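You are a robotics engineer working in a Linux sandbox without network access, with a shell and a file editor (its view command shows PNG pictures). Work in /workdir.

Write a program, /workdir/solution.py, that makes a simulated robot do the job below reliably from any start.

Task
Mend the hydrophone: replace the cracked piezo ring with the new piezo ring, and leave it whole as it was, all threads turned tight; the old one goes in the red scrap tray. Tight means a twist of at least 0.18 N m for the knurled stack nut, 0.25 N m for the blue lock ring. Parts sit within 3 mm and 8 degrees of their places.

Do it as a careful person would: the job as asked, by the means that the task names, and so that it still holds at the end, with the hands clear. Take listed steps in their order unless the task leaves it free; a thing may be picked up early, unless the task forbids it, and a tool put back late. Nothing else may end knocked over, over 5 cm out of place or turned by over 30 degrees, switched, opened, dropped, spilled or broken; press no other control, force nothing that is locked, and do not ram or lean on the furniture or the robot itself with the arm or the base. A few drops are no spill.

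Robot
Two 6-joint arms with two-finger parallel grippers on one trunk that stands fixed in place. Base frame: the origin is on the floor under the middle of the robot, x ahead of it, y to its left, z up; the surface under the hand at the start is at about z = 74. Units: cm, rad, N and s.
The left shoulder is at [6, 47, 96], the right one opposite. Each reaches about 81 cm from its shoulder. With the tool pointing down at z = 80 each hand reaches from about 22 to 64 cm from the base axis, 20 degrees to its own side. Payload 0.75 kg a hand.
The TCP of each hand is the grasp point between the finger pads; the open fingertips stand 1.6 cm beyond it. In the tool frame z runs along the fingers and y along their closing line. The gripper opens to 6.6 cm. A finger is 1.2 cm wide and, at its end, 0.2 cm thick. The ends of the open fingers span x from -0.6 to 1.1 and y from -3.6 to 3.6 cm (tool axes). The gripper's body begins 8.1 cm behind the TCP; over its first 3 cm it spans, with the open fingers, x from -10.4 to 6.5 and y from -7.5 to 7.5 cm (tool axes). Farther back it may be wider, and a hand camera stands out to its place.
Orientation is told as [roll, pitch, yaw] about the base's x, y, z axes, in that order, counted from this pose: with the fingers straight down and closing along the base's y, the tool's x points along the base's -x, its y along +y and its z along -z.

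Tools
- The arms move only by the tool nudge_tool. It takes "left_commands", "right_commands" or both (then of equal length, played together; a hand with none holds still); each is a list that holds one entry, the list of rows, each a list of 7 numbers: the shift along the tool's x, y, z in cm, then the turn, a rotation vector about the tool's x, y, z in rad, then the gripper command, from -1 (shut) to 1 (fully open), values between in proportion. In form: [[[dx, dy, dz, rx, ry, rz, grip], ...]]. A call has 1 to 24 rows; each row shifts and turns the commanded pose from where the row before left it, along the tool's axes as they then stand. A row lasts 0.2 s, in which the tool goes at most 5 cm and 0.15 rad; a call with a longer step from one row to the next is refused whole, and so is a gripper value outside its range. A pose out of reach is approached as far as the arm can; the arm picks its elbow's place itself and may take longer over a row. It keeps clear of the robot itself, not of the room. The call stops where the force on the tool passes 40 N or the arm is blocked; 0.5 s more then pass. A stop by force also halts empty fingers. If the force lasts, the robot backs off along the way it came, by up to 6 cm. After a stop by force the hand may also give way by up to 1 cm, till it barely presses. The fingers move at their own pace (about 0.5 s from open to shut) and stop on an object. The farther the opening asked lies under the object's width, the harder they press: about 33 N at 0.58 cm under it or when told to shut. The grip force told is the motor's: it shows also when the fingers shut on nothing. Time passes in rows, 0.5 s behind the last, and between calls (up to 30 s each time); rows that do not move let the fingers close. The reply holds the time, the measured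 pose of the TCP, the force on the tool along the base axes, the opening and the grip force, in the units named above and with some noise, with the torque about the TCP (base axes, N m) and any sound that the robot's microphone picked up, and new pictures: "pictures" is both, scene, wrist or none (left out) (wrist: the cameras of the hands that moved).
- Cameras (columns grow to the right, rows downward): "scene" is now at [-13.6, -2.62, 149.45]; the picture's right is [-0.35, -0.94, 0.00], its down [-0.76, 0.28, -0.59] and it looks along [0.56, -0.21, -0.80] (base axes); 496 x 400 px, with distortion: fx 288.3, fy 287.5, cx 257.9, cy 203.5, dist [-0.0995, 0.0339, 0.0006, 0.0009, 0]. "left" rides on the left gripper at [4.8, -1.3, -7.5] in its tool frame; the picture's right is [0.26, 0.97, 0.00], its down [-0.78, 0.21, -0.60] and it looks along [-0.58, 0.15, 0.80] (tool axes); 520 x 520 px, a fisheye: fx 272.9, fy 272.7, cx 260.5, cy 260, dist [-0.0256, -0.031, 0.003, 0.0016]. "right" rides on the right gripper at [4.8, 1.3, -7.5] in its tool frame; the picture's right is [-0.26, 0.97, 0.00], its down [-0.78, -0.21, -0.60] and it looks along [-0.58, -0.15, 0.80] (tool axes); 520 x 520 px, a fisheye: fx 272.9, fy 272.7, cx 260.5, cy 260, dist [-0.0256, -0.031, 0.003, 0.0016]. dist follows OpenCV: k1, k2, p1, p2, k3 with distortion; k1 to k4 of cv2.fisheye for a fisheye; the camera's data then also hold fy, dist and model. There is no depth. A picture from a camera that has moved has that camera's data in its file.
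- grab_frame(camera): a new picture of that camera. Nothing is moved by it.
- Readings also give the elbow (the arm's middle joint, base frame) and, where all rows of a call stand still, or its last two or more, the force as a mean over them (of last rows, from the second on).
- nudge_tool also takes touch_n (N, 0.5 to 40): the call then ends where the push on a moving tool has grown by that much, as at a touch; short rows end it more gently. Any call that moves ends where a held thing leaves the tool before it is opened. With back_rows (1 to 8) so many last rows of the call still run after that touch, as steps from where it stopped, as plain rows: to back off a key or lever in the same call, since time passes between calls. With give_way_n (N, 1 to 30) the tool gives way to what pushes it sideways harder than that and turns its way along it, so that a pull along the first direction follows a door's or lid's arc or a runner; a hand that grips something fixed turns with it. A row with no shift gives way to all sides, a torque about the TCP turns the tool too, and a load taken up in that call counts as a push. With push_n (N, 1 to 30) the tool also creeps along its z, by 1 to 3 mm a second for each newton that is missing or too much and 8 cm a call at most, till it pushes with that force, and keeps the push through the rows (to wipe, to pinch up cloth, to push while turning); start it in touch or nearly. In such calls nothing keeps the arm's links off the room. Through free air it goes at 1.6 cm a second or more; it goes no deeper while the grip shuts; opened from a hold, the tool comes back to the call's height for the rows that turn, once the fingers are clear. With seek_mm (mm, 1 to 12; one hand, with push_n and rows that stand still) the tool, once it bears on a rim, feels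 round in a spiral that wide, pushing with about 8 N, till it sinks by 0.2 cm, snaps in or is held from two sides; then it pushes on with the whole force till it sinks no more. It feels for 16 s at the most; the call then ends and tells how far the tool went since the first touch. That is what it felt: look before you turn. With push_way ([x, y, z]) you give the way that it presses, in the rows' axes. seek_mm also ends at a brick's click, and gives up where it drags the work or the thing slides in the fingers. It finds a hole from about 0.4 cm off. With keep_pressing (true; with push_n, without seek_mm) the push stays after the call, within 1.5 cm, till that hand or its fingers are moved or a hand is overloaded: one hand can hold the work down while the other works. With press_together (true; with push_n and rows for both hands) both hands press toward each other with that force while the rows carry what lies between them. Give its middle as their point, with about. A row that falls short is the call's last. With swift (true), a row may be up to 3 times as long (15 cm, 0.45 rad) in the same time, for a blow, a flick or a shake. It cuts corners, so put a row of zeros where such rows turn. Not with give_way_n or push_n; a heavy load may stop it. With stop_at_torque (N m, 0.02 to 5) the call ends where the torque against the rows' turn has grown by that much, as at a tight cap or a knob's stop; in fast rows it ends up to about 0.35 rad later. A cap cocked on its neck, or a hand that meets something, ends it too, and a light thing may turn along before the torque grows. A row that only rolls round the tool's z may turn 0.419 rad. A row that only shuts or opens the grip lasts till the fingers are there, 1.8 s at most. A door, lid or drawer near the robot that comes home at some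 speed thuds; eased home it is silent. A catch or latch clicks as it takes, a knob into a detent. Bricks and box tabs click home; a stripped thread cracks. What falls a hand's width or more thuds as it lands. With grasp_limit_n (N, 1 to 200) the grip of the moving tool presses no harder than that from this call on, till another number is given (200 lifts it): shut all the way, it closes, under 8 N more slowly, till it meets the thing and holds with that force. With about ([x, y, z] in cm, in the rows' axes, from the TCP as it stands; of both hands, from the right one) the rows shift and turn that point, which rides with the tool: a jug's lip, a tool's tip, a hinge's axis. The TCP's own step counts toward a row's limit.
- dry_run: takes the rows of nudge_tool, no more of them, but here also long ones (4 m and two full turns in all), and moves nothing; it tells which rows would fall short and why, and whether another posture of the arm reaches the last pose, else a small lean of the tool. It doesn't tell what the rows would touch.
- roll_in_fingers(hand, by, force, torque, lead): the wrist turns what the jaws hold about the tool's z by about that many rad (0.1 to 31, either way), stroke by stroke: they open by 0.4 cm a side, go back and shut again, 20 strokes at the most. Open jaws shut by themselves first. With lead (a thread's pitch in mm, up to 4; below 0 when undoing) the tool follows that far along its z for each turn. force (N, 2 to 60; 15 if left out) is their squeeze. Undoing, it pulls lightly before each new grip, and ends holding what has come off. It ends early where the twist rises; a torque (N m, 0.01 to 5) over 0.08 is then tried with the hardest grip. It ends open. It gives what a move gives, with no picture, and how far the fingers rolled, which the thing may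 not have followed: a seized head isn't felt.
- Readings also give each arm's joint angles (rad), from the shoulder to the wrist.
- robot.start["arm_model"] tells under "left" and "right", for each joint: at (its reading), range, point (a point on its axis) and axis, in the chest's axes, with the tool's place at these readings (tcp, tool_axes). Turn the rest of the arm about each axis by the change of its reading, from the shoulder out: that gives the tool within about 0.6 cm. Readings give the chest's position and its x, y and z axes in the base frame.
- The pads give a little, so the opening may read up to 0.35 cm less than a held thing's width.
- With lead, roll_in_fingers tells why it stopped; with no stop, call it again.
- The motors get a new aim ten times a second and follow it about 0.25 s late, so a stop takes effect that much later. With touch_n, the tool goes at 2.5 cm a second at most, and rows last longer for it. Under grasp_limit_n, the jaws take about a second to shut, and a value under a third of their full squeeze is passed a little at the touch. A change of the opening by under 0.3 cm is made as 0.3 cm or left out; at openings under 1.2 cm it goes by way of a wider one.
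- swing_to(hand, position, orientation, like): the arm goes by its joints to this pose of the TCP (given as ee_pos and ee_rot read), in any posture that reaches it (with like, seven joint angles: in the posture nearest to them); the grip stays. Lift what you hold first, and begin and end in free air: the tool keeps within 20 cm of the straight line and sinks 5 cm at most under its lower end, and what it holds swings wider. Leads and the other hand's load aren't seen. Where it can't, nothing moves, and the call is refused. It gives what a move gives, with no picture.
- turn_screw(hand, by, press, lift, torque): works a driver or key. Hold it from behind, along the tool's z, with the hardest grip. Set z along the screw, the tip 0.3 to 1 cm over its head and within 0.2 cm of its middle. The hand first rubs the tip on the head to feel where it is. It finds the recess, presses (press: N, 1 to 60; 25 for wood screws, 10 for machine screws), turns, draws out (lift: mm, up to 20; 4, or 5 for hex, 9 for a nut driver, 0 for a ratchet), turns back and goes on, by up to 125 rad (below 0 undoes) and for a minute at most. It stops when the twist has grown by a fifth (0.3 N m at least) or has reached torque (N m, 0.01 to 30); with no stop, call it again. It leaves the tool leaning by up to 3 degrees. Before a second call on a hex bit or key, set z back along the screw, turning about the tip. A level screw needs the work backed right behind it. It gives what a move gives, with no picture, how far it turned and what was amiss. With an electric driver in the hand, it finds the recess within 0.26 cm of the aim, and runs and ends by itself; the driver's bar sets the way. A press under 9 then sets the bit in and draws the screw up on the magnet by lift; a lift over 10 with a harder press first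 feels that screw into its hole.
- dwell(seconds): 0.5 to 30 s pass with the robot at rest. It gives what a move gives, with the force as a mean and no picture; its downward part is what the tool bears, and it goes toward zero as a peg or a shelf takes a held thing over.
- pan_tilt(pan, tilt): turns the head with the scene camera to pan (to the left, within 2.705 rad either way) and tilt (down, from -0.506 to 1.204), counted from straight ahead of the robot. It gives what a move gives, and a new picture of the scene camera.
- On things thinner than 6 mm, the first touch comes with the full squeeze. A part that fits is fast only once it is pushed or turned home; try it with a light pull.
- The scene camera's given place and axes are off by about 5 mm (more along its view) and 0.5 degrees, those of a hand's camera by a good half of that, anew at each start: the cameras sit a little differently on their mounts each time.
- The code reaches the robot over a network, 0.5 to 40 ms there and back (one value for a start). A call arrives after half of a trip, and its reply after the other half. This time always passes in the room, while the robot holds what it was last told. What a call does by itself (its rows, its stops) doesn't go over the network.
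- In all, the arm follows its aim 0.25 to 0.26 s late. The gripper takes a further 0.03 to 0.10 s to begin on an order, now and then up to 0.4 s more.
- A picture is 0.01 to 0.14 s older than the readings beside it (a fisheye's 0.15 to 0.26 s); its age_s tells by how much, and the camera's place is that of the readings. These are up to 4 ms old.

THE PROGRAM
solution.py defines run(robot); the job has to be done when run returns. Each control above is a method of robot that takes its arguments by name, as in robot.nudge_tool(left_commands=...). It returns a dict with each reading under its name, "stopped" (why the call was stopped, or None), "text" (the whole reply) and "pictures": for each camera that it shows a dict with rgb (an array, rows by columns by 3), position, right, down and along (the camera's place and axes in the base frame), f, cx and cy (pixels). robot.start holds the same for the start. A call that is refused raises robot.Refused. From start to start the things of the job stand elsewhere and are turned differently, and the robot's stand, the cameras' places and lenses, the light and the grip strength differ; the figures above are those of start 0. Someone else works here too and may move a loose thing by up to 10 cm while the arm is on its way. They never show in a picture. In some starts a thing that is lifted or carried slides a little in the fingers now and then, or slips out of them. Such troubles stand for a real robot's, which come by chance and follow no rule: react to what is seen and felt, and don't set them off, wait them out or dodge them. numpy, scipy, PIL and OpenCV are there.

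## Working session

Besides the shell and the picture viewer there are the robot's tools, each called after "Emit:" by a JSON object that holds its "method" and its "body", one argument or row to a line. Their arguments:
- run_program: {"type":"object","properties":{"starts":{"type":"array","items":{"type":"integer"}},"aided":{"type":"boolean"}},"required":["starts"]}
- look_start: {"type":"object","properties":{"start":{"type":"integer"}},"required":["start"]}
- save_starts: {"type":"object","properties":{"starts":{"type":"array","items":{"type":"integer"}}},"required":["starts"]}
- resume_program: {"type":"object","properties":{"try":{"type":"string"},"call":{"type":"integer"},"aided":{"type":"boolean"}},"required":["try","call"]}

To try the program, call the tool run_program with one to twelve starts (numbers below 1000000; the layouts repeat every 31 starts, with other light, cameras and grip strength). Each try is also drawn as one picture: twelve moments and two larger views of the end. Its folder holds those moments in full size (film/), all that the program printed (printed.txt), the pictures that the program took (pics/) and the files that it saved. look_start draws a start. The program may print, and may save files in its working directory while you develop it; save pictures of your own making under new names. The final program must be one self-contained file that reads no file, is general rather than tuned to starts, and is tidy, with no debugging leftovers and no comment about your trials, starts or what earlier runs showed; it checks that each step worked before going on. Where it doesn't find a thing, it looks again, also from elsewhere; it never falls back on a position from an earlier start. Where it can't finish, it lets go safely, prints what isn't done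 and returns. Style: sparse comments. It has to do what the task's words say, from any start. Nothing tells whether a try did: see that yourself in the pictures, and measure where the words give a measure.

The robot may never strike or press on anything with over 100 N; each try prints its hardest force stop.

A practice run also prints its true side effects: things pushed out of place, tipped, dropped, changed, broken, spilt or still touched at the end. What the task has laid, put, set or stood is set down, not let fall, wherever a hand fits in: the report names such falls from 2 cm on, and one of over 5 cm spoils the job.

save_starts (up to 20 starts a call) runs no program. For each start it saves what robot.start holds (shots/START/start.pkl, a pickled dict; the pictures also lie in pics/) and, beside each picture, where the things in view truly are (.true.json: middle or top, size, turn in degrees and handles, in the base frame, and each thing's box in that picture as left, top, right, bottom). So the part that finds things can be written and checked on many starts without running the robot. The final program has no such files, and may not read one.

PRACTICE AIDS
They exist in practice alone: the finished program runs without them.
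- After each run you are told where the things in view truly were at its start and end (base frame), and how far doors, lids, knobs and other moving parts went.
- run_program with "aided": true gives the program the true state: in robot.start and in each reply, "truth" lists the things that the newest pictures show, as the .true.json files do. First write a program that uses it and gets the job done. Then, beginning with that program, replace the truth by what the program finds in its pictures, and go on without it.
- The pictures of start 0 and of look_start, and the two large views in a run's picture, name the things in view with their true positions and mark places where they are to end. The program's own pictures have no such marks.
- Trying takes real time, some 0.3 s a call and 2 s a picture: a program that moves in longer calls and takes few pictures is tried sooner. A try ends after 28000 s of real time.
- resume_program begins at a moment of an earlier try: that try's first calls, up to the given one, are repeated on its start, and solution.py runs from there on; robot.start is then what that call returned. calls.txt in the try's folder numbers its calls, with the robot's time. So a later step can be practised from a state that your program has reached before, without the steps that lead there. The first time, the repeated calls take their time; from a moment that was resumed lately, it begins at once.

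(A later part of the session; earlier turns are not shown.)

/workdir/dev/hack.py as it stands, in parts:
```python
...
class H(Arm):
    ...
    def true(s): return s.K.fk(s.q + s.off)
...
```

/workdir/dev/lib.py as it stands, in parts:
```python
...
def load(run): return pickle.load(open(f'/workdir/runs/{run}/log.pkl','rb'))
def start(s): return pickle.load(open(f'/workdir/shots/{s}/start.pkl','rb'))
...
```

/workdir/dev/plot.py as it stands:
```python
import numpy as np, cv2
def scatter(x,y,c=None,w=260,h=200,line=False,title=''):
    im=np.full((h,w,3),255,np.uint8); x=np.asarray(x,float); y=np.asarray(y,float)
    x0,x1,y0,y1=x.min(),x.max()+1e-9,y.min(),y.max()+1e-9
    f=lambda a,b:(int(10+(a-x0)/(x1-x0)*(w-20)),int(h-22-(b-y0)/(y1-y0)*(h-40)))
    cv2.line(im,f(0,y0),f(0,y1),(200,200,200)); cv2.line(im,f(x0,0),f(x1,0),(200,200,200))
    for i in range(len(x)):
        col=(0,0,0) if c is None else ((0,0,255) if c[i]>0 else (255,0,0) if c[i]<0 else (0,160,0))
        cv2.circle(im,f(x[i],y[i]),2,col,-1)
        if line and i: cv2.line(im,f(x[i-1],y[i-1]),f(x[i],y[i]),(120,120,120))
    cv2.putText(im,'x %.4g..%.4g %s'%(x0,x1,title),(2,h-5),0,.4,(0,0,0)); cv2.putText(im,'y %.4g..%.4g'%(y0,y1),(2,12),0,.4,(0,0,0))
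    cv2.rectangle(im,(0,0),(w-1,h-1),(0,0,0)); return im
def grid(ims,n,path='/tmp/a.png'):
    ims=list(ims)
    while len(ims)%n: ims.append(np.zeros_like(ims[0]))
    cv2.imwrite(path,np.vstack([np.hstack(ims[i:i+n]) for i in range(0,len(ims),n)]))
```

```bash
cd /workdir; cat dev/lib.py dev/base.py dev/hack.py; cat dev/e18.py
```

```text
import sys, pickle, glob, json, os
sys.path.insert(0,'/workdir/dev')
for f in sorted(glob.glob('/workdir/src/*.py')): exec(compile(open(f).read(), f, 'exec'))
from plot import grid, scatter
np.set_printoptions(precision=3, suppress=True, linewidth=200)
def load(run): return pickle.load(open(f'/workdir/runs/{run}/log.pkl','rb'))
def start(s): return pickle.load(open(f'/workdir/shots/{s}/start.pkl','rb'))
def readpose(r,side): return np.array(r[side+'_ee_pos'],float), Rotation.from_euler('xyz', r[side+'_ee_rot']).as_matrix() @ DOWN
def shots(run):
    last=None
    for i,(n,k,r) in enumerate(load(run)):
        if 'left_ee_pos' in r: last=r
        for c,p in r.get('pictures',{}).items():
            if c!='scene': yield i,c,p,last,r,n
def crop(v,uv,marks=(),size=400,pad=25,gamma=.7):
    lo=np.maximum(uv.min(0)-pad,0); hi=uv.max(0)+pad; s=int(min(max(hi-lo),v.rgb.shape[0])); c=(lo+hi)/2; o=np.clip((c-s/2).astype(int),0,np.array(v.rgb.shape[1::-1])-s)
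    im=(255*(v.rgb[o[1]:o[1]+s,o[0]:o[0]+s,::-1]/255.)**gamma).astype(np.uint8); k=size/s
    im=cv2.resize(im,(size,size),interpolation=cv2.INTER_CUBIC)
    for pts,col in marks:
        for q in pts: cv2.circle(im,tuple((((q-o+.5)*k-.5)*16).astype(int).tolist()),16,col,-1,cv2.LINE_AA,4)
    return im
MOUNT0={'right':(np.array([4.82,1.26,-7.41]),rotation([-0.448,-0.583,1.759])),'left':(np.array([4.8,-1.3,-7.37]),rotation([-0.544,-0.419,1.265]))}
OFF1={'left':rad([-1.0, 0.233, 0.096, 2.776, -0.297, -2.022]),'right':rad([0.065, 0.422, -0.251, 0.06, -0.443, 0.433])}
def joints(K,r,side): return K.inverse(*readpose(r,side),np.array(r[side+'_joint angles'])[K.used])[0]
def posed(K,pic,r,side,off,m=np.zeros(6)):
    v=View(pic); v.q=joints(K,r,side); P,R=K.forward(v.q+off); v.p=P+R@(MOUNT0[side][0]+m[:3]); v.R=R@MOUNT0[side][1]@rotation(m[3:]); v.hand=(P,R,r[side+'_grip_width']); return v
def truths(r): return {t['name']:t for t in r.get('truth',[]) if 'centre' in t}
def draw(v,shape,f,size=400,text='',pad=14):
    P,T=outline(shape,f.foot,f.axis,v); uv=v.project(P@upright(f.axis).T+f.foot) if len(P) else v.project(f.foot)[None]
    im=crop(v,uv,[(uv,(0,0,255))],size,pad); cv2.putText(im,text+' %.2f'%f.score,(2,14),0,.5,(0,0,0),3); cv2.putText(im,text+' %.2f'%f.score,(2,14),0,.5,(0,255,255)); return im
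import numpy as np, cv2, pickle, json
from scipy.spatial.transform import Rotation as Rot
np.set_printoptions(precision=3, suppress=True, linewidth=200)
R0 = np.diag([-1., 1., -1.])
def rot_of(rpy): return Rot.from_euler('xyz', rpy).as_matrix() @ R0
def rpy_of(R): return Rot.from_matrix(R @ R0.T).as_euler('xyz')
class Arm:
    def __init__(s, robot, side, st):
        s.r, s.side, s.st = robot, side, st
        s.cp = s.pos.copy(); s.cR = s.R.copy(); s.grip = 1.0
    @property
    def last(s): return s.st['last']
    @property
    def pos(s): return np.array(s.last[s.side + '_ee_pos'], float)
    @property
    def R(s): return rot_of(s.last[s.side + '_ee_rot'])
    @property
    def F(s): return np.array(s.last[s.side + '_wrist_force'], float)
    @property
    def T(s): return np.array(s.last[s.side + '_ft_torque'], float)
    @property
    def w(s): return s.last[s.side + '_grip_width']
    def rows(s, p, R, step=3.0, turn=0.14, n=None):
        p = np.array(p, float)
        rv = Rot.from_matrix(s.cR.T @ R).as_rotvec()
        n = n or max(1, int(np.ceil(max(np.linalg.norm(p - s.cp) / step, np.linalg.norm(rv) / turn))))
        out = []; Rc = s.cR.copy(); d = (p - s.cp) / n
        for i in range(n):
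            out.append([*(Rc.T @ d), *(rv / n), s.grip]); Rc = Rc @ Rot.from_rotvec(rv / n).as_matrix()
        return [[float(x) for x in r] for r in out]
    def call(s, rows, **kw):
        r = s.r.nudge_tool(**{s.side + '_commands': [rows]}, **kw); s.st['last'] = r; return r
    def go(s, p, R=None, step=3.0, turn=0.14, n=None, **kw):
        R = s.cR if R is None else R
        rows = s.rows(p, R, step, turn, n)
        for i in range(0, len(rows), 24):
            r = s.call(rows[i:i + 24], **(kw if i + 24 >= len(rows) else {k: v for k, v in kw.items() if k != 'pictures'}))
        s.cp = np.array(p, float); s.cR = R
        return r
    def show(s, tag=''):
        print(tag, s.side, 'cmd', s.cp, rpy_of(s.cR), 'pos', s.pos, rpy_of(s.R), 'F', s.F, 'T', s.T, 'w', s.w, s.last[s.side + '_gripper_force'], 'stop', s.last['stopped'])
def truth(r):
    return {t['name']: t for t in r.get('truth', []) if 'centre' in t}
class Kin:
    def __init__(s, start, side):
        m = start['arm_model'][side]
        s.idx = [i for i, a in enumerate(m['axis']) if np.linalg.norm(a) > 0.5]
        C = np.array(start['chest axes'], float).T; c = np.array(start['chest position'], float)
        s.q0 = np.array(m['at'])[s.idx]
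        s.pt = np.array(m['point'])[s.idx] @ C.T + c
        ax = np.array(m['axis'])[s.idx] @ C.T; s.ax = ax / np.linalg.norm(ax, axis=1)[:, None]
        s.tcp = C @ np.array(m['tcp']) + c
        s.Rt = Rot.from_matrix(C @ np.array(m['tool_axes']).T).as_matrix()
        s.lim = np.array(m['range'])[s.idx]
    def fk(s, q, jac=False):
        R = np.eye(3); t = np.zeros(3); A = []; P = []
        for a, p, d in zip(s.ax, s.pt, q - s.q0):
            A.append(R @ a); P.append(R @ p + t)
            Q = cv2.Rodrigues(a * d)[0]
            t = R @ (p - Q @ p) + t; R = R @ Q
        p = R @ s.tcp + t; Rt = R @ s.Rt
        if not jac: return p, Rt
        A = np.array(A); P = np.array(P)
        return p, Rt, np.vstack([np.cross(A, p - P).T, A.T]), P
    def ik(s, p, R, q):
        q = np.array(q, float); W = np.array([1, 1, 1, 30, 30, 30.])
        for _ in range(60):
            pp, RR, J, _ = s.fk(q, True)
            e = np.r_[p - pp, Rot.from_matrix(R @ RR.T).as_rotvec()] * W
            if np.linalg.norm(e) < 1e-4: break
            Jw = J * W[:, None]
            dq = np.linalg.solve(Jw.T @ Jw + 0.05 * np.eye(6), Jw.T @ e)
            q = q + dq * min(1, 0.3 / np.abs(dq).max())
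        return q, np.linalg.norm(e)
class Logged:
    def __init__(s, robot):
        s._r = robot; s.start = robot.start; s.Refused = robot.Refused; s.log = [('start', {}, robot.start)]
    def __getattr__(s, name):
        f = getattr(s._r, name)
        def g(**kw):
            r = f(**kw); s.log.append((name, kw, r)); return r
        return g
    def save(s): pickle.dump(s.log, open('log.pkl', 'wb'))
class Cam:
    def __init__(s, pic):
        s.rgb = pic['rgb']; s.p = np.array(pic['position'], float)
        s.R = Rot.from_matrix(np.array([pic['right'], pic['down'], pic['along']], float).T).as_matrix()
        s.f = np.array([pic['f'], pic.get('fy', pic['f'])]); s.c = np.array([pic['cx'], pic['cy']])
        s.k = np.array(pic['dist'], float); s.fish = pic['model'] == 'fisheye'
    def pix(s, X):
        X = np.asarray(X, float)
        if s.fish:
            r = np.hypot(X[..., 0], X[..., 1]) + 1e-12; t = np.arctan2(r, X[..., 2]); t2 = t * t; k = s.k
            d = t * (1 + t2 * (k[0] + t2 * (k[1] + t2 * (k[2] + t2 * k[3]))))
            return X[..., :2] * (d / r)[..., None] * s.f + s.c
        x, y = X[..., 0] / X[..., 2], X[..., 1] / X[..., 2]; r2 = x * x + y * y; k = s.k
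        g = 1 + r2 * (k[0] + r2 * (k[1] + r2 * k[4]))
        return np.stack([x * g + 2 * k[2] * x * y + k[3] * (r2 + 2 * x * x), y * g + k[2] * (r2 + 2 * y * y) + 2 * k[3] * x * y], -1) * s.f + s.c
    def project(s, X): return s.pix((np.asarray(X, float) - s.p) @ s.R)
    def dirs(s, uv):
        m = (np.asarray(uv, float) - s.c) / s.f; k = s.k
        if s.fish:
            d = np.hypot(m[..., 0], m[..., 1]) + 1e-12; t = d.copy()
            for _ in range(12):
                t2 = t * t; t = np.minimum(d / (1 + t2 * (k[0] + t2 * (k[1] + t2 * (k[2] + t2 * k[3])))), 1.5)
            return np.concatenate([m * (np.sin(t) / d)[..., None], np.cos(t)[..., None]], -1)
        X = np.concatenate([m, np.ones_like(m[..., :1])], -1)
        for _ in range(12): X[..., :2] += m - (s.pix(X) - s.c) / s.f
        return X / np.linalg.norm(X, axis=-1, keepdims=True)
    def rays(s, uv): return s.dirs(uv) @ s.R.T
    def on_plane(s, uv, z):
        d = s.rays(uv); return s.p + d * ((z - s.p[2]) / d[..., 2])[..., None]
DBG = open('dbg.txt', 'w')
def dbg(*a): print(*a, file=DBG, flush=True)
def tr(r):
    return '; '.join('%s %s y%s t%s' % (t['name'].split()[-1] if 'piezo' not in t['name'] else t['name'], t['centre'], t['yaw'], t['tilt']) for t in r.get('truth', []) if 'centre' in t and not any(k in t['name'] for k in ('jack', 'micro', 'pink', 'weight', 'leaflet', 'tray')))
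class H(Arm):
    def __init__(s, robot, side, st, off, base):
        Arm.__init__(s, robot, side, st); s.K = Kin(base, side); s.off = np.radians(off)
    @property
    def q(s): return np.array(s.last[s.side + '_joint angles'])[s.K.idx]
    def true(s): return s.K.fk(s.q + s.off)
    def read_of(s, p, R): return s.K.fk(s.K.ik(np.array(p, float), R, s.q + s.off)[0] - s.off)
    def to(s, p, R, n=0, **kw):
        pr, Rr = s.read_of(p, R); s.go(pr, Rr, **kw)
        for i in range(n):
            e = pr - s.pos; er = Rot.from_matrix(Rr @ s.R.T).as_rotvec()
            dbg('   err', e, np.degrees(er))
            if np.linalg.norm(e) < 0.08 and np.linalg.norm(er) < 0.006: break
            s.go(s.cp + e, Rot.from_rotvec(er).as_matrix() @ s.cR)
    def show(s, tag=''):
        p, R = s.true()
        dbg(tag, s.side, 'true', p, np.degrees(rpy_of(R)).round(1), 'F', s.F, 'T', s.T, 'w', s.w, s.last[s.side + '_gripper_force'], 'stop', s.last['stopped'])
        extra = [l for l in s.last['text'].split('\n') if not l.startswith(('t:', 'left_', 'right_', 'chest', 'head', 'left joints', 'right joints'))]
        if extra: dbg('     ', extra)
    def hand(s, g, n=1, **kw):
        s.grip = g; s.call([[0, 0, 0, 0, 0, 0, g]] * n, **kw)
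    def roll(s, **kw):
        s.st['last'] = s.r.roll_in_fingers(hand=s.side, **kw); s.show('roll %s' % kw)
    def sync(s): s.cp = s.pos.copy(); s.cR = s.R.copy()
def snap(robot, *cams):
    for c in cams: r = robot.grab_frame(camera=c)
    dbg('      TRUTH', tr(r))
def tool(yaw, lean=0.0):
    return Rot.from_euler('z', yaw).as_matrix() @ rot_of([0, -lean, 0])
def setup(robot):
    robot = Logged(robot); st = {'last': robot.start}
    base = robot.start if 'arm_model' in robot.start else pickle.load(open('/workdir/shots/1/start.pkl', 'rb'))
    L = H(robot, 'left', st, [-1.0, 0.233, 0.096, 2.776, -0.297, -2.022], base)
    R = H(robot, 'right', st, [0.065, 0.422, -0.251, 0.06, -0.443, 0.433], base)
    return robot, L, R
HX = np.array([44.78, -6.84, 0]); Z = np.array([0, 0, 1.])
ST = np.array([44., -15, 0]); HEAD = np.radians(-32); HD = np.array([np.cos(HEAD), np.sin(HEAD), 0])
def flipped(head, lean): return tool(head, lean) @ np.diag([-1., -1, 1])
def swing(a, p, Rh, q0):
    q, e = a.K.ik(p, Rh, np.array(q0, float)); dbg('swing q', q, e)
    pr, Rr = a.K.fk(q - a.off)
    a.st['last'] = a.r.swing_to(hand=a.side, position=list(pr), orientation=list(rpy_of(Rr)), like=list(np.insert(q, 2, 0)))
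    a.cp, a.cR = pr, Rr; a.show('swing')
HY = np.array([43.8, -14.85, 0])
def dry(a, poses):
    cp, cR = a.cp, a.cR; rows = []
    for p, R in poses:
        pr, Rr = a.read_of(p, R); rows += a.rows(pr, Rr, n=1); a.cp, a.cR = pr, Rr
    a.cp, a.cR = cp, cR
    r = a.r.dry_run(**{a.side + '_commands': [rows]}); dbg('dry', r['text'][:400].replace('\n', ' | '))
def spin(a, ang, lead=0.0, **kw):
    n = int(np.ceil(abs(ang) / 0.4)); d = ang / n
    a.call([[0, 0, lead * d / (2 * np.pi), 0, 0, d, a.grip]] * n, **kw)
    a.cp = a.cp + a.cR[:, 2] * lead * ang / (2 * np.pi); a.cR = a.cR @ Rot.from_euler('z', ang).as_matrix()
def hold(L, C, head, z=75.7, r=4.6):
    hd = np.array([np.cos(head), np.sin(head), 0]); Rh = flipped(head, np.radians(44)); p = C - r * hd + z * Z - 0.25 * Rh[:, 1]
    L.grip = 0.0; L.to(p - 4 * Rh[:, 2], Rh, n=1); L.to(p, Rh, n=1, step=0.5); L.show('pre'); L.hand(-1); L.show('hold')
D = np.array([5.0, 11.5, 7.3, 2.5, 2.3, 4.8]) * 1e-3
class A2(H):
    def init(s):
        s.c = s.K.ik(s.cp, s.cR, s.q)[0]; s.sag = np.array([0, -3e-3, 0, 0, 0, 0.])
    def send(s, cs, **kw):
        rows = []
        for c in cs:
            p, R = s.K.fk(c); rows += s.rows(p, R, step=4.8, turn=0.145); s.cp, s.cR = p, R
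        s.c = cs[-1]
        for i in range(0, len(rows), 24): s.call(rows[i:i + 24], **kw)
    def track(s, qs, eps=0.0009, learn=0.6):
        q0 = s.q; at = q0.copy(); c = s.c.copy(); way = np.zeros(6); cs = []
        for q in qs:
            m = np.abs(q - at) > eps; new = np.where(m, np.sign(q - at), way)
            if not cs: cs.append(np.where(m, at + s.sag + new * D * 0.9, c))
            way = new; at = np.where(m, q, at); c = np.where(m, q + s.sag + way * D, c); cs.append(c)
        s.send(cs)
        s.sag += np.where(way != 0, learn * (at - s.q), 0)
def run(robot):
    robot, L, R = setup(robot); out = []
    rng = np.random.default_rng(0)
    try:
        for a, p0, y in ((R, [42, -14, 86], 0.6), (L, [38, 22, 86], -0.6)):
            a.__class__ = A2; a.init(); a.go(np.array(p0, float) + [-3, 0, 8], tool(y)); a.init()
            for i in range(14):
                p = np.array(p0) + rng.normal(size=3) * [2, 0.3][i % 2] * np.array([1, 1, 1.]); errs = []
                for it in range(5):
                    n = int(np.linalg.norm(p - a.pos) / 1.0) + 1; pa = a.pos
                    fr = np.linspace(0, 1, n + 1)[1:]
                    if n > 1: fr = np.r_[fr[:-1], 1 - 0.3 / n, 1]
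                    a.track([a.K.ik(pa + (p - pa) * f, tool(y), a.q)[0] for f in fr])
                    errs.append(np.round((a.pos - p) * 10, 1)); out.append((a.side, a.c.copy(), a.q.copy(), a.K.ik(p, tool(y), a.q)[0], a.sag.copy()))
                for k in range(2):
                    a.st['last'] = robot.dwell(seconds=0.5); errs.append(np.round((a.pos - p) * 10, 1))
                dbg(a.side[0], *errs)
    finally:
        robot.save(); pickle.dump(out, open('fr.pkl', 'wb'))
```

```bash
cd /workdir; cat dev/pics.py dev/plot.py dev/an10.py dev/an11.py dev/d.sh dev/lg.py; ls runs/021_start1 runs/021_start1/pics; ls runs/020_start1/pics runs/019_start1/pics runs/018_start1/pics
```

```text
import sys; sys.path.insert(0,'/workdir/dev')
from base import *
from plot import *
run=sys.argv[1]
log=pickle.load(open(f'/workdir/runs/{run}/log.pkl','rb'))
P=[(i,c,p) for i,(n,k,r) in enumerate(log) if i for c,p in r.get('pictures',{}).items()]
sel=eval(sys.argv[2]) if len(sys.argv)>2 else range(len(P))
n=int(sys.argv[3]) if len(sys.argv)>3 else 4
box=eval(sys.argv[4]) if len(sys.argv)>4 else (0,520,0,520)
size=int(sys.argv[5]) if len(sys.argv)>5 else 400
ims=[]
for k in sel:
    i,c,p=P[k]; im=cv2.rotate(p['rgb'][box[0]:box[1],box[2]:box[3],::-1],cv2.ROTATE_180) if c!='scene' else p['rgb'][:,:,::-1]
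    im=cv2.resize(im,(size,size*(box[1]-box[0])//(box[3]-box[2])),interpolation=cv2.INTER_CUBIC); cv2.putText(im,f'{k} #{i} {c}',(2,14),0,.5,(0,255,255)); ims.append(im)
print(len(P),'pictures'); grid(ims,n)
import numpy as np, cv2
def scatter(x,y,c=None,w=260,h=200,line=False,title=''):
    im=np.full((h,w,3),255,np.uint8); x=np.asarray(x,float); y=np.asarray(y,float)
    x0,x1,y0,y1=x.min(),x.max()+1e-9,y.min(),y.max()+1e-9
    f=lambda a,b:(int(10+(a-x0)/(x1-x0)*(w-20)),int(h-22-(b-y0)/(y1-y0)*(h-40)))
    cv2.line(im,f(0,y0),f(0,y1),(200,200,200)); cv2.line(im,f(x0,0),f(x1,0),(200,200,200))
    for i in range(len(x)):
        col=(0,0,0) if c is None else ((0,0,255) if c[i]>0 else (255,0,0) if c[i]<0 else (0,160,0))
        cv2.circle(im,f(x[i],y[i]),2,col,-1)
        if line and i: cv2.line(im,f(x[i-1],y[i-1]),f(x[i],y[i]),(120,120,120))
    cv2.putText(im,'x %.4g..%.4g %s'%(x0,x1,title),(2,h-5),0,.4,(0,0,0)); cv2.putText(im,'y %.4g..%.4g'%(y0,y1),(2,12),0,.4,(0,0,0))
    cv2.rectangle(im,(0,0),(w-1,h-1),(0,0,0)); return im
def grid(ims,n,path='/tmp/a.png'):
    ims=list(ims)
    while len(ims)%n: ims.append(np.zeros_like(ims[0]))
    cv2.imwrite(path,np.vstack([np.hstack(ims[i:i+n]) for i in range(0,len(ims),n)]))
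from lib import *
MOUNT={'right':([4.82,1.26,-7.41],[-0.448,-0.583,1.759]),'left':([4.8,-1.26,-7.38],[-0.544,-0.419,1.265])}
def outline(G,w):
    xa,xb,za,xc,ta,xe,ye,yc,y0,zb=G; P=[];T=[];sg=[]
    for s in (-1,1):
        A=np.array([xa,y0,za]);B=np.array([xb,y0,za+zb]);C=np.array([xc,yc,-3.]);A2=A+[0,ta,0];E=np.array([xe,ye,-3.])
        for a,b,fr in ((A2,E,np.linspace(.05,1,14)**1.3),(B,A,np.linspace(.2,.8,5)),(C,B,1-np.linspace(.05,1,14)**1.3)):
            for f in fr: P.append((a+(b-a)*f+[0,w/2,0])*[1,s,1]); T.append(unit(b-a)*[1,s,1]*s)
    return np.array(P),np.array(T)
def place(v,side,m): v.p=MOUNT[side][0]+m[:3]; v.R=rotation(MOUNT[side][1])@rotation(m[3:])
G=np.array([1.,-.1,1.6,-.85,.05,2.2,1.2,.15,0,0]); V=[]
for s in list(range(20))+list(range(31,51)):
    S=start(s)
    for side in ('left','right'):
        v=View(S['pictures'][side]); V.append([s,side,v,np.zeros(6),S[side+'_grip_width']])
sig=np.array([.25]*3+[.006]*3); col=np.ones(3)/3
def coarse(v,uv,n):
    L=np.log(cv2.GaussianBlur(v.image.mean(2),(0,0),1)+15); sh=np.stack(np.meshgrid(np.arange(-22,23),np.arange(-22,23)),-1).reshape(-1,1,2)
    sc=np.tanh((v.sample(L,uv+sh+2*n)-v.sample(L,uv+sh-2*n))/.5).mean(1); return sh[sc.argmax(),0],sc.max()
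for it,reach in enumerate((5,5,4,3,2,2,2,2)):
    O=[]
    for e in V:
        s,side,v,m,w=e; place(v,side,m); P,T=outline(G,w); uv,n=v.normals(P,T)
        if it==0:
            for h in (slice(0,33),slice(33,66)): uv[h]+=coarse(v,uv[h],n[h])[0]
        d,g=v.edges(uv,n,reach,col); ok=g>5; q=uv+d[:,None]*n
        def res(m):
            place(v,side,m); return np.r_[((v.project(P)-q)*n).sum(1)[ok]/.5,m/sig]
        o=least_squares(res,m,loss='soft_l1'); e[3]=o.x; O.append((q,n,ok,o.jac))
    # geometry step with mounts marginalised
    H=np.eye(10)*1e-2; b=np.zeros(10); allr=[]
    for (s,side,v,m,w),(q,n,ok,_) in zip(V,O):
        def r(G,m): place(v,side,m); return ((v.project(outline(G,w)[0])-q)*n).sum(1)[ok]/.5
        r0=r(G,m); W=1/np.sqrt(1+r0**2); allr.append(np.median(abs(r0))*.5)
        Jg=np.array([(r(G+d,m)-r0)/1e-4 for d in np.eye(10)*1e-4]).T*W[:,None]; Jm=np.array([(r(G,m+d)-r0)/1e-5 for d in np.eye(6)*1e-5]).T*W[:,None]; r0=r0*W
        A=np.linalg.inv(Jm.T@Jm+np.diag(sig**-2.)); H+=Jg.T@Jg-Jg.T@Jm@A@Jm.T@Jg; b+=Jg.T@r0-Jg.T@Jm@A@(Jm.T@r0+m/sig**2)
    G=G-np.linalg.solve(H,b); print(it,G,np.median(allr),np.max(allr))
print(np.sqrt(np.diag(np.linalg.inv(H))))
for side in ('left','right'):
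    M=np.array([e[3] for e in V if e[1]==side]); print(side,M.mean(0),M.std(0))
print([e[3] for e in V if e[0]==1]); print([(V[i][0],V[i][1],round(allr[i],2)) for i in np.argsort(allr)[-6:]])
ims=[]
for i in list(np.argsort(allr)[-3:])+[2,3,4]:
    s,side,v,m,w=V[i]; place(v,side,m); uv=v.project(outline(G,w)[0]); ims.append(crop(v,uv,[(uv,(0,0,255))],500))
grid(ims,3)
from lib import *
import time
S=start(1); ims=[]
for i,c,p,last,r,n in list(shots('004_start1'))[:24:2]:
    K=Kinematics(S,c); v=posed(K,p,last,c,OFF1[c]); t=time.time()
    f,a=search(v,WHOLE,np.array([44.7,-7,74]),UP,1.2,0.8,0.08); F=refine(v,WHOLE,f,a,[1,1,1],.1); print(i,c,F,round(time.time()-t,2)); ims.append(draw(v,WHOLE,F,400,str(i)))
grid(ims,4)
#!/bin/bash
grep -v "   err" /workdir/runs/$1/dbg.txt | sed 's/piezo ring \[50.5, 6.1[^;]*;//' | cut -c1-${2:-330}
import sys; sys.path.insert(0,'/workdir/dev')
from base import *
log=pickle.load(open(f'/workdir/runs/{sys.argv[1]}/log.pkl','rb'))
a,b=int(sys.argv[2]),int(sys.argv[3])
for i,(n,k,r) in enumerate(log):
    if not a<=i<=b or n=='grab_frame': continue
    sides=[s for s in ('left','right') if s+'_commands' in k or k.get('hand')==s]
    for s in sides:
        rows=np.array(k[s+'_commands'][0]) if s+'_commands' in k else np.zeros((0,7))
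        ex=[l[:150] for l in r['text'].split('\n') if not l.startswith(('t:','left_','right_','chest','head','left joints','right joints','stops so far'))]
        print(i,r['t'],n[:5],s[0],len(rows),rows[:,:6].sum(0).round(2),{x:y for x,y in k.items() if 'comm' not in x},'p',r[s+'_ee_pos'],'F',r[s+'_wrist_force'],'T',r[s+'_ft_torque'],'w',r[s+'_grip_width'],ex or '')
runs/021_start1:
calls.txt
dbg.txt
film
film.png
log.pkl
pics
printed.txt
solution.py

runs/021_start1/pics:
229_right.json
229_right.png
232_right.json
232_right.png
236_right.json
236_right.png
237_left.json
237_left.png
250_right.json
250_right.png
257_right.json
257_right.png
263_right.json
263_right.png
270_right.json
270_right.png
277_right.json
277_right.png
283_right.json
283_right.png
290_right.json
290_right.png
296_right.json
296_right.png
303_right.json
303_right.png
runs/018_start1/pics:
173_right.json
173_right.png
175_right.json
175_right.png
178_right.json
178_right.png
180_right.json
180_right.png
185_right.json
185_right.png
191_right.json
191_right.png
196_right.json
196_right.png
199_right.json
199_right.png
201_right.json
201_right.png
203_right.json
203_right.png
205_right.json
205_right.png
207_right.json
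207_right.png

runs/019_start1/pics:
192_right.json
192_right.png
205_left.json
205_left.png
207_left.json
207_left.png
209_left.json
209_left.png
211_left.json
211_left.png
213_left.json
213_left.png
215_left.json
215_left.png
216_right.json
216_right.png

runs/020_start1/pics:
193_right.json
193_right.png
199_right.json
199_right.png
207_left.json
207_left.png
209_left.json
209_left.png
211_left.json
211_left.png
213_left.json
213_left.png
216_left.json
216_left.png
218_left.json
218_left.png
219_right.json
219_right.png
```

View /workdir/start0/pics/000_scene.png

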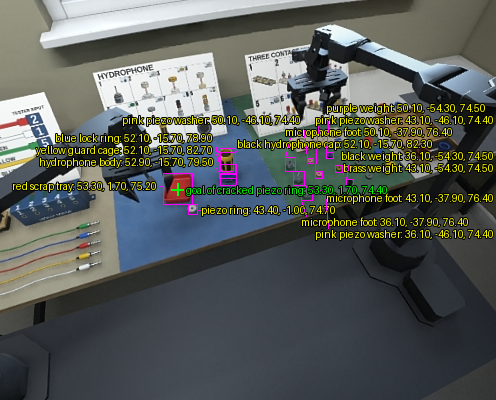

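```bash
cd /workdir; python3 dev/pics.py 021_start1 "[0,1,2,3,4,5]" 3 "(0,520,0,520)" 520; grep -v err runs/021_start1/dbg.txt | cut -c1-260 | head -40; cat dev/e17.py
```

```text
13 pictures
park right true [ 35.704 -26.535  80.803] [ 0.7 -2.2 19.8] F [1.  0.4 2.5] T [-0.01  0.05 -0.01] w 3.55 33.0 stop None
      TRUTH body [43.6, -15.0, 79.5] y54.0 t0; piezo ring [50.5, 6.1, 74.7] y87.0 t0; electrode [44.2, -15.4, 81.3] y54.0 t0; piezo ring [44.2, -15.4, 82.4] y54.0 t0; insulator [44.2, -15.4, 83.6] y54.0 t0; cage [44.4, -27.6, 77.9] y71.0 t0; nut [44.2, -15.4, 
      TRUTH body [43.6, -15.0, 79.5] y54.0 t0; piezo ring [50.5, 6.1, 74.7] y87.0 t0; electrode [44.2, -15.4, 81.3] y54.0 t0; piezo ring [44.2, -15.4, 82.4] y54.0 t0; insulator [44.2, -15.4, 83.6] y54.0 t0; cage [44.4, -27.6, 77.9] y71.0 t0; nut [44.2, -15.4, 
 right true [ 44.234 -15.449  85.263] [ -0.3   0.3 -10.2] F [-3.4 -3.1  1.1] T [ 0.01 -0.01  0.05] w 4.0 0.0 stop None
      TRUTH body [43.6, -15.0, 79.5] y54.0 t0; piezo ring [50.5, 6.1, 74.7] y87.0 t0; electrode [44.2, -15.4, 81.3] y54.0 t0; piezo ring [44.2, -15.4, 82.4] y54.0 t0; insulator [44.2, -15.4, 83.6] y54.0 t0; cage [44.4, -27.6, 77.9] y71.0 t0; nut [44.2, -15.4, 
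nut right true [ 44.24  -15.427  85.163] [ -0.4   0.2 -10.2] F [-0.6  0.1  3.2] T [-0.06  0.08  0.07] w 2.6 32.7 stop None
t0 right true [ 44.244 -15.423  85.174] [-0.5  0.3 -7.7] F [-4.8 -3.1  1.4] T [-0.06 -0.15 -0.47] w 2.6 33.0 stop None
t1 right true [ 44.173 -15.305  85.174] [-0.4  0.4 -4.9] F [-3.3 -1.  -0.4] T [ 0.01 -0.11 -0.58] w 2.6 33.3 stop None
t2 right true [ 44.103 -15.314  85.175] [-0.4  0.6 -1.4] F [-3.2 -2.   2. ] T [ 0.07 -0.14 -0.51] w 2.62 33.0 stop None
t3 right true [ 44.099 -15.365  85.231] [-0.5  0.7  2.8] F [-6.3 -5.   1. ] T [ 0.1   0.   -0.23] w 2.58 32.6 stop None
t4 right true [ 44.068 -15.39   85.231] [-0.5  0.8  6.3] F [-3.2 -1.7  4.6] T [-0.08 -0.1  -0.3 ] w 2.52 33.3 stop None
t5 right true [ 44.006 -15.441  85.233] [-0.6  1.1  9.9] F [-7.1 -6.   4.2] T [-0.12 -0.12 -0.33] w 2.5 33.0 stop None
t6 right true [ 44.037 -15.415  85.232] [-0.5  1.  13. ] F [-4.5 -3.2  6.4] T [-0.17  0.1  -0.46] w 2.5 32.5 stop None
t7 right true [ 44.068 -15.389  85.231] [-0.4  0.9 16.2] F [-1.3 -1.5  7.3] T [-0.25  0.16 -0.52] w 2.5 33.0 stop None
t8 right true [ 43.931 -15.196  85.132] [-0.2  1.  20.7] F [-2.  -1.4 -0.8] T [ 0.   -0.06 -0.04] w 0.0 26.3 stop stopped in row 1 (right hand): the held thing left the tool; the commanded pose is now the measured one
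      ['stopped in row 1 (right hand): the held thing left the tool; the commanded pose is now the measured one']
t9 right true [ 43.931 -15.195  85.132] [-0.1  1.  23.6] F [-0.7  0.9  0.9] T [-0.01  0.12 -0.1 ] w 0.0 25.4 stop None
      TRUTH body [44.8, -14.5, 79.6] y53.0 t3; piezo ring [50.5, 6.1, 74.7] y87.0 t0; electrode [45.5, -14.8, 81.4] y53.0 t3; piezo ring [45.5, -14.8, 82.5] y53.0 t3; insulator [45.6, -14.8, 83.7] y54.0 t3; cage [44.4, -27.6, 77.9] y71.0 t0; cap [35.7, -26.5, 
spun right true [ 43.923 -15.174  85.374] [  0.6  -0.5 161. ] F [-1.2  0.1  0.4] T [-0.07  0.04 -0.09] w 0.0 0.0 stop None
      TRUTH body [45.5, -14.4, 79.8] y52.0 t7; piezo ring [50.5, 6.1, 74.7] y87.0 t0; electrode [46.4, -14.8, 81.6] y53.0 t7; piezo ring [46.5, -14.7, 82.7] y53.0 t7; insulator [46.6, -14.7, 83.8] y53.0 t7; cage [44.4, -27.6, 77.9] y71.0 t0; nut [46.8, -14.6, 
spun right true [ 43.768 -14.973  85.424] [  0.5  -0.6 161.1] F [-3.1 -3.   0.9] T [-0.01  0.04 -0.06] w 0.0 11.8 stop None
      TRUTH body [43.5, -16.3, 80.1] y51.0 t22; piezo ring [50.5, 6.1, 74.7] y87.0 t0; electrode [43.7, -17.4, 81.7] y51.0 t22; piezo ring [43.4, -17.7, 82.7] y52.0 t22; insulator [43.2, -18.1, 83.9] y52.0 t22; cage [44.4, -27.6, 77.9] y71.0 t0; nut [43.0, -18
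spun right true [ 43.971 -15.134  85.429] [  0.5  -0.4 161. ] F [-2.6 -1.8  0.5] T [ 0.08  0.   -0.04] w 0.03 0.1 stop None
      TRUTH body [42.9, -16.6, 80.0] y51.0 t28; piezo ring [50.5, 6.1, 74.7] y87.0 t0; electrode [42.9, -17.8, 81.7] y52.0 t28; piezo ring [42.6, -18.1, 82.6] y52.0 t28; insulator [42.2, -18.6, 83.7] y52.0 t28; cage [44.4, -27.6, 77.9] y71.0 t0; nut [41.9, -18
spun right true [ 43.932 -15.118  85.429] [  0.5  -0.5 160.9] F [-0.6 -0.1  0.9] T [-0.01  0.05 -0.09] w 0.0 1.6 stop None
      TRUTH body [42.8, -16.6, 80.0] y52.0 t29; piezo ring [50.5, 6.1, 74.7] y87.0 t0; electrode [42.8, -17.7, 81.6] y52.0 t29; piezo ring [42.5, -18.1, 82.6] y52.0 t29; insulator [42.1, -18.5, 83.7] y52.0 t29; cage [44.4, -27.6, 77.9] y71.0 t0; nut [41.8, -18
spun right true [ 44.014 -15.163  85.413] [  0.6  -0.5 161. ] F [-0.4 -0.5  0.2] T [-0.05  0.06 -0.09] w 0.0 12.7 stop None
      TRUTH body [42.7, -16.6, 80.0] y52.0 t30; piezo ring [50.5, 6.1, 74.7] y87.0 t0; electrode [42.7, -17.7, 81.6] y52.0 t30; piezo ring [42.3, -18.1, 82.6] y52.0 t30; insulator [41.9, -18.5, 83.6] y52.0 t30; cage [44.4, -27.6, 77.9] y71.0 t0; nut [41.5, -18
spun right true [ 43.904 -15.254  85.359] [  0.9  -0.6 160.9] F [-3.1 -2.4 -0.4] T [ 0.06 -0.08 -0.06] w 0.0 0.0 stop None
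      TRUTH body [42.7, -16.6, 80.0] y52.0 t30; piezo ring [50.5, 6.1, 74.7] y87.0 t0; electrode [42.6, -17.7, 81.6] y52.0 t30; piezo ring [42.2, -18.1, 82.6] y52.0 t30; insulator [41.8, -18.5, 83.6] y52.0 t30; cage [44.4, -27.6, 77.9] y71.0 t0; nut [41.5, -18
spun right true [ 43.883 -15.224  85.415] [  0.9  -0.8 160.9] F [-4.6 -4.8 -0.6] T [ 0.08 -0.03 -0.08] w 0.0 26.2 stop None
      TRUTH body [42.7, -16.6, 80.0] y52.0 t30; piezo ring [50.5, 6.1, 74.7] y87.0 t0; electrode [42.6, -17.7, 81.6] y52.0 t30; piezo ring [42.2, -18.1, 82.5] y53.0 t30; insulator [41.8, -18.5, 83.6] y53.0 t30; cage [44.4, -27.6, 77.9] y71.0 t0; nut [41.4, -18
spun right true [ 43.911 -15.2    85.359] [  0.7  -0.7 161.1] F [-1.5 -0.8 -0.8] T [ 0.01 -0.07 -0.04] w 0.0 26.0 stop None
      TRUTH body [42.7, -16.5, 80.0] y52.0 t30; piezo ring [50.5, 6.1, 74.7] y87.0 t0; electrode [42.6, -17.7, 81.6] y52.0 t30; piezo ring [42.2, -18.1, 82.5] y53.0 t30; insulator [41.8, -18.5, 83.6] y53.0 t30; cage [44.4, -27.6, 77.9] y71.0 t0; nut [41.4, -18
def run(robot):
    robot, L, R = setup(robot); out = []
    rng = np.random.default_rng(0)
    try:
        for a, p, y in ((R, [42, -22, 86], 0.6), (R, [48, -12, 92], 0.6), (L, [38, 22, 86], -0.6)):
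            a.go(np.array(p, float) + [0, 0, 8], tool(y)); a.go(np.array(p, float), tool(y))
            c0 = a.K.ik(a.cp, a.cR, a.q)[0]
            for i in range(45):
                c = c0 + rng.normal(size=6) * (0.025 if i % 3 == 0 else 0.0) if i % 3 == 0 else c + rng.normal(size=6) * 0.008
                a.go(*a.K.fk(c), n=1 + (i % 2) * 2)
                out.append((a.side, c.copy(), a.q.copy(), a.pos, a.F, a.T, a.last['t']))
                if i % 9 == 0:
                    a.st['last'] = robot.dwell(seconds=2.0); out.append((a.side, c.copy(), a.q.copy(), a.pos, a.F, a.T, a.last['t']))
    finally:
        robot.save(); pickle.dump(out, open('fr.pkl', 'wb'))
```

View /tmp/a.png

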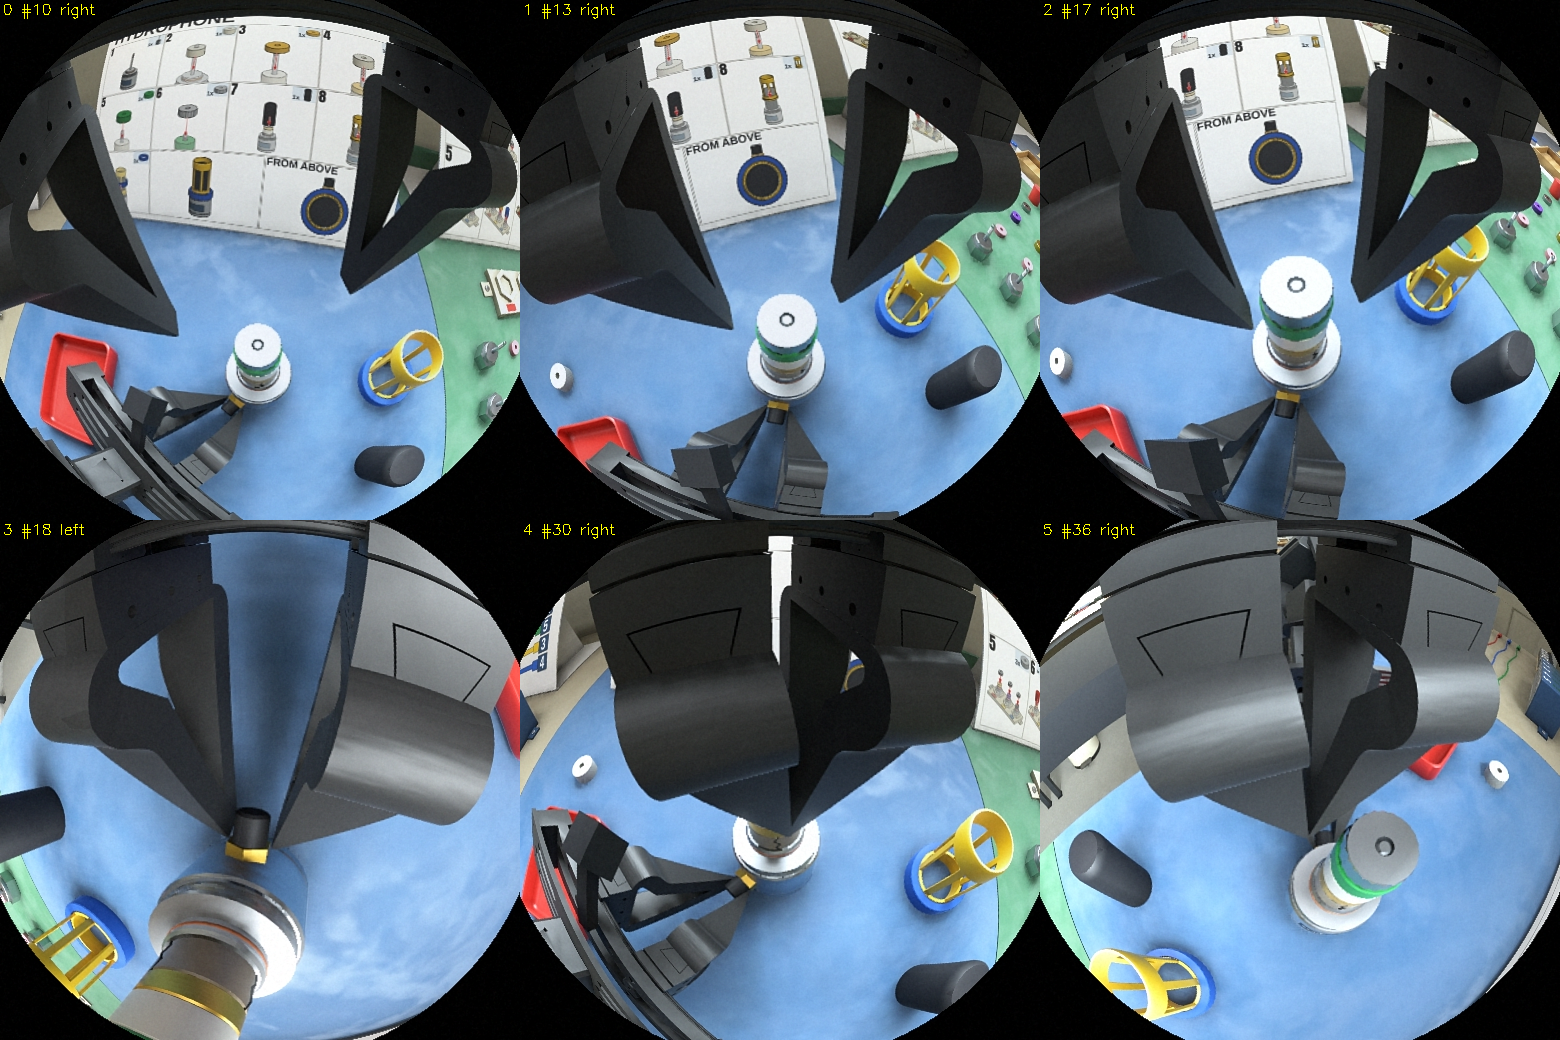

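```bash
cd /workdir; cat > /tmp/l.py <<'E'
from lib import *
for s in range(20):
    T=json.load(open(glob.glob(f'/workdir/shots/{s}/pics/*scene.true.json')[0]))
    T=T if isinstance(T,list) else T.get('things',T)
    d={t['name']:t for t in T if 'centre' in t}
    o='%2d'%s
    for n in ('yellow guard cage','piezo ring','red scrap tray'):
        c=d[n]['centre']; o+='  %s (%.0f,%.0f) L%.0f R%.0f'%(n.split()[-1],c[0],c[1],gap(c,(6,47)),gap(c,(6,-47)))
    print(o,'gland',(d['hydrophone body']['yaw']+90+180)%360-180)
S=start(1); print(S.keys()); print({k:v for k,v in S['pictures']['left'].items() if k!='rgb'})
r=load('021_start1')[12][2]; print(r.keys()); print(r['text'])
E
cd dev; PYTHONPATH=. python3 /tmp/l.py; cat ba.py | head -50
```

```text
import sys; sys.path.insert(0,'/workdir/dev')
from base import *
from plot import *
from scipy.optimize import least_squares
from scipy.sparse import lil_matrix
run=sys.argv[1]
log=pickle.load(open(f'/workdir/runs/{run}/log.pkl','rb'))
V=[(c,Cam(p),r) for n,k,r in log[1:] for c,p in r.get('pictures',{}).items() if c!='scene']
masks={}
for side in ('left','right'):
    st=np.array([cv2.cvtColor(c.rgb,cv2.COLOR_RGB2GRAY) for s,c,r in V if s==side])
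    m=(np.percentile(st,70,axis=0)>105).astype(np.uint8)
    yy,xx=np.mgrid[:520,:520]
    masks[side]=cv2.erode(m,np.ones((11,11),np.uint8))
sift=cv2.SIFT_create(contrastThreshold=0.015)
planes=[(np.array([20,-65,74.]),np.array([1,0,0.]),np.array([0,1,0.]),55,130,8),
        (np.array([64,-40,74.]),np.array([0.45,0,0.89]),np.array([0,1,0.]),32,80,10)]
F=[]
for s,c,r in V:
    f=[]
    for o,a,b,la,lb,res in planes:
        u,v=np.mgrid[:la*res,:lb*res]/res
        X=o+u[...,None]*a+v[...,None]*b
        uv=c.project(X).astype(np.float32)
        g=cv2.remap(cv2.cvtColor(c.rgb,cv2.COLOR_RGB2GRAY),uv[...,0],uv[...,1],cv2.INTER_LINEAR)
        m=cv2.remap(masks[s],uv[...,0],uv[...,1],cv2.INTER_NEAREST)
        m[(np.linalg.norm(X-c.p,axis=-1)>55)]=0
        kp,d=sift.detectAndCompute(g,m)
        if d is None: f.append(None); continue
        P=np.array([k.pt for k in kp])/res; X=o+P[:,1:]*a+P[:,:1]*b
        f.append((X,c.project(X),d,np.array([k.angle for k in kp])))
    F.append(f)
par={}
def find(a):
    while par.setdefault(a,a)!=a: a=par[a]
    return a
bf=cv2.BFMatcher()
for i in range(len(V)):
  for j in range(i):
    for k in range(2):
        a,b=F[i][k],F[j][k]
        if a is None or b is None or len(b[2])<2: continue
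        ms=[(m.queryIdx,m.trainIdx) for m,n in bf.knnMatch(a[2],b[2],k=2) if m.distance<0.7*n.distance]
        ms=np.array([(p,q) for p,q in ms if np.linalg.norm(a[0][p]-b[0][q])<7 and abs((a[3][p]-b[3][q]+180)%360-180)<25])
        if len(ms)<12: continue
        ax=[0,1] if k==0 else [1,2]
        H,inl=cv2.findHomography(a[0][ms[:,0]][:,ax],b[0][ms[:,1]][:,ax],cv2.RANSAC,0.2)
        if H is None or inl.sum()<12: continue
        for p,q in ms[inl.ravel()>0]: par[find((i,k,p))]=find((j,k,q))
tr={}Traceback (most recent call last):
  File "/tmp/l.py", line 1, in <module>
    from lib import *
  File "/workdir/dev/lib.py", line 3, in <module>
    for f in sorted(glob.glob('/workdir/src/*.py')): exec(compile(open(f).read(), f, 'exec'))
                                                     ~~~~^^^^^^^^^^^^^^^^^^^^^^^^^^^^^^^^^^^^
  File "/workdir/src/a_geom.py", line 4, in <module>
    import cv2
ModuleNotFoundError: No module named 'cv2'
```

```bash
cd /workdir; echo $PYTHONPATH; cp /tmp/l.py dev/lay.py; python3 dev/lay.py
```

```text
 0  cage (52,-16) L78 R56  ring (43,-1) L61 R59  tray (53,2) L65 R68 gland 2.0
 1  cage (45,-7) L66 R56  ring (50,6) L60 R69  tray (40,3) L55 R60 gland 3.0
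 2  cage (46,-5) L66 R58  ring (49,5) L60 R68  tray (36,8) L49 R62 gland 55.0Traceback (most recent call last):
  File "/workdir/dev/lay.py", line 8, in <module>
    c=d[n]['centre']; o+='  %s (%.0f,%.0f) L%.0f R%.0f'%(n.split()[-1],c[0],c[1],gap(c,(6,47)),gap(c,(6,-47)))
      ~^^^
KeyError: 'red scrap tray'
```

```bash
cd /workdir; sed -i "s/        c=d\[n\]\['centre'\];/        c=d.get(n,{'centre':[0,0]})['centre'];/" dev/lay.py; python3 dev/lay.py
```

```text
 0  cage (52,-16) L78 R56  ring (43,-1) L61 R59  tray (53,2) L65 R68 gland 2.0
 1  cage (45,-7) L66 R56  ring (50,6) L60 R69  tray (40,3) L55 R60 gland 3.0
 2  cage (46,-5) L66 R58  ring (49,5) L60 R68  tray (36,8) L49 R62 gland 55.0
 3  cage (47,-18) L76 R50  ring (66,-20) L91 R66  tray (0,0) L47 R47 gland -24.0
 4  cage (37,9) L49 R64  ring (51,2) L63 R67  tray (42,-6) L64 R55 gland -12.0
 5  cage (45,-2) L63 R59  ring (46,21) L48 R79  tray (52,9) L60 R73 gland 58.0
 6  cage (37,16) L43 R70  ring (55,-2) L69 R67  tray (51,12) L57 R74 gland 62.0
 7  cage (38,10) L49 R65  ring (49,7) L59 R69  tray (54,-8) L73 R61 gland -38.0
 8  cage (50,-16) L76 R54  ring (50,0) L65 R65  tray (39,7) L52 R64 gland -66.0
 9  cage (45,-14) L72 R51  ring (54,-10) L75 R61  tray (43,13) L50 R71 gland 39.0
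10  cage (46,-15) L74 R52  ring (36,12) L47 R66  tray (46,0) L62 R62 gland 46.0
11  cage (40,1) L57 R59  ring (32,14) L42 R66  tray (0,0) L47 R47 gland 11.0
12  cage (37,-8) L63 R50  ring (61,-6) L76 R68  tray (50,-1) L65 R64 gland 23.0
13  cage (45,-18) L76 R49  ring (40,6) L53 R63  tray (56,-5) L72 R65 gland 84.0
14  cage (38,-4) L60 R54  ring (56,-13) L78 R61  tray (54,2) L65 R69 gland 26.0
15  cage (42,11) L51 R69  ring (40,29) L38 R83  tray (57,11) L62 R77 gland -42.0
16  cage (52,-9) L72 R59  ring (39,10) L49 R66  tray (58,20) L59 R84 gland -37.0
17  cage (44,-22) L79 R46  ring (34,2) L54 R56  tray (49,-6) L68 R59 gland -61.0
18  cage (49,-14) L75 R54  ring (48,-3) L65 R61  tray (58,1) L69 R71 gland -44.0
19  cage (53,-13) L76 R58  ring (45,-14) L73 R51  tray (56,4) L66 R71 gland -39.0
dict_keys(['stopped', 'text', 't', 'left_ee_pos', 'left_ee_rot', 'left_wrist_force', 'left_ft_torque', 'left_grip_width', 'left_gripper_force', 'left_joint angles', 'left_elbow', 'right_ee_pos', 'right_ee_rot', 'right_wrist_force', 'right_ft_torque', 'right_grip_width', 'right_gripper_force', 'right_joint angles', 'right_elbow', 'chest position', 'chest axes', 'head pan, tilt', 'pictures', 'arm_model'])
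{'position': array([ 29.65,   7.26, 108.09]), 'right': array([-0.252,  0.968,  0.021]), 'down': array([0.784, 0.192, 0.59 ]), 'along': array([ 0.567,  0.165, -0.807]), 'f': 272.9, 'cx': 260.5, 'cy': 260.0, 'fy': 272.7, 'dist': array([-0.026, -0.031,  0.003,  0.002]), 'model': 'fisheye', 'age_s': 0.171}
dict_keys(['stopped', 'text', 't', 'left_ee_pos', 'left_ee_rot', 'left_wrist_force', 'left_ft_torque', 'left_grip_width', 'left_gripper_force', 'left_joint angles', 'left_elbow', 'right_ee_pos', 'right_ee_rot', 'right_wrist_force', 'right_ft_torque', 'right_grip_width', 'right_gripper_force', 'right_joint angles', 'right_elbow', "right joints allow a turn about the tool's z of", 'chest position', 'chest axes', 'head pan, tilt', 'truth', 'pictures'])
t: 209.0
left_ee_pos: [40.09, -13.22, 76.34]
left_ee_rot: [-0.016, 0.8, 2.444]
left_wrist_force: [-2.3, 3.5, 2.8]
left_ft_torque: [0.0, 0.0, 0.03]
left_grip_width: 1.55
left_gripper_force: 33.4
left_joint angles: [1.15, 1.108, 0.0, 0.941, 2.353, -0.48, 1.058]
left_elbow: [18.0, 20.09, 104.09]
right_ee_pos: [44.26, -15.61, 87.35]
right_ee_rot: [0.0, -0.002, -0.171]
right_wrist_force: [0.0, 0.9, 2.5]
right_ft_torque: [-0.09, -0.01, 0.0]
right_grip_width: 4.0
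right_gripper_force: 0.0
right_joint angles: [0.688, 0.579, 0.0, 1.351, 0.0, 1.213, 0.859]
right_elbow: [22.48, -33.4, 117.9]
right joints allow a turn about the tool's z of: [2.094, -3.84]
chest position: [-0.02, 0.01, 96.0]
chest axes: [[1.0, 0.0, 0.0001], [0.0, 1.0, -0.0001], [-0.0001, 0.0001, 1.0]]
head pan, tilt: [0.059, 0.932]
```

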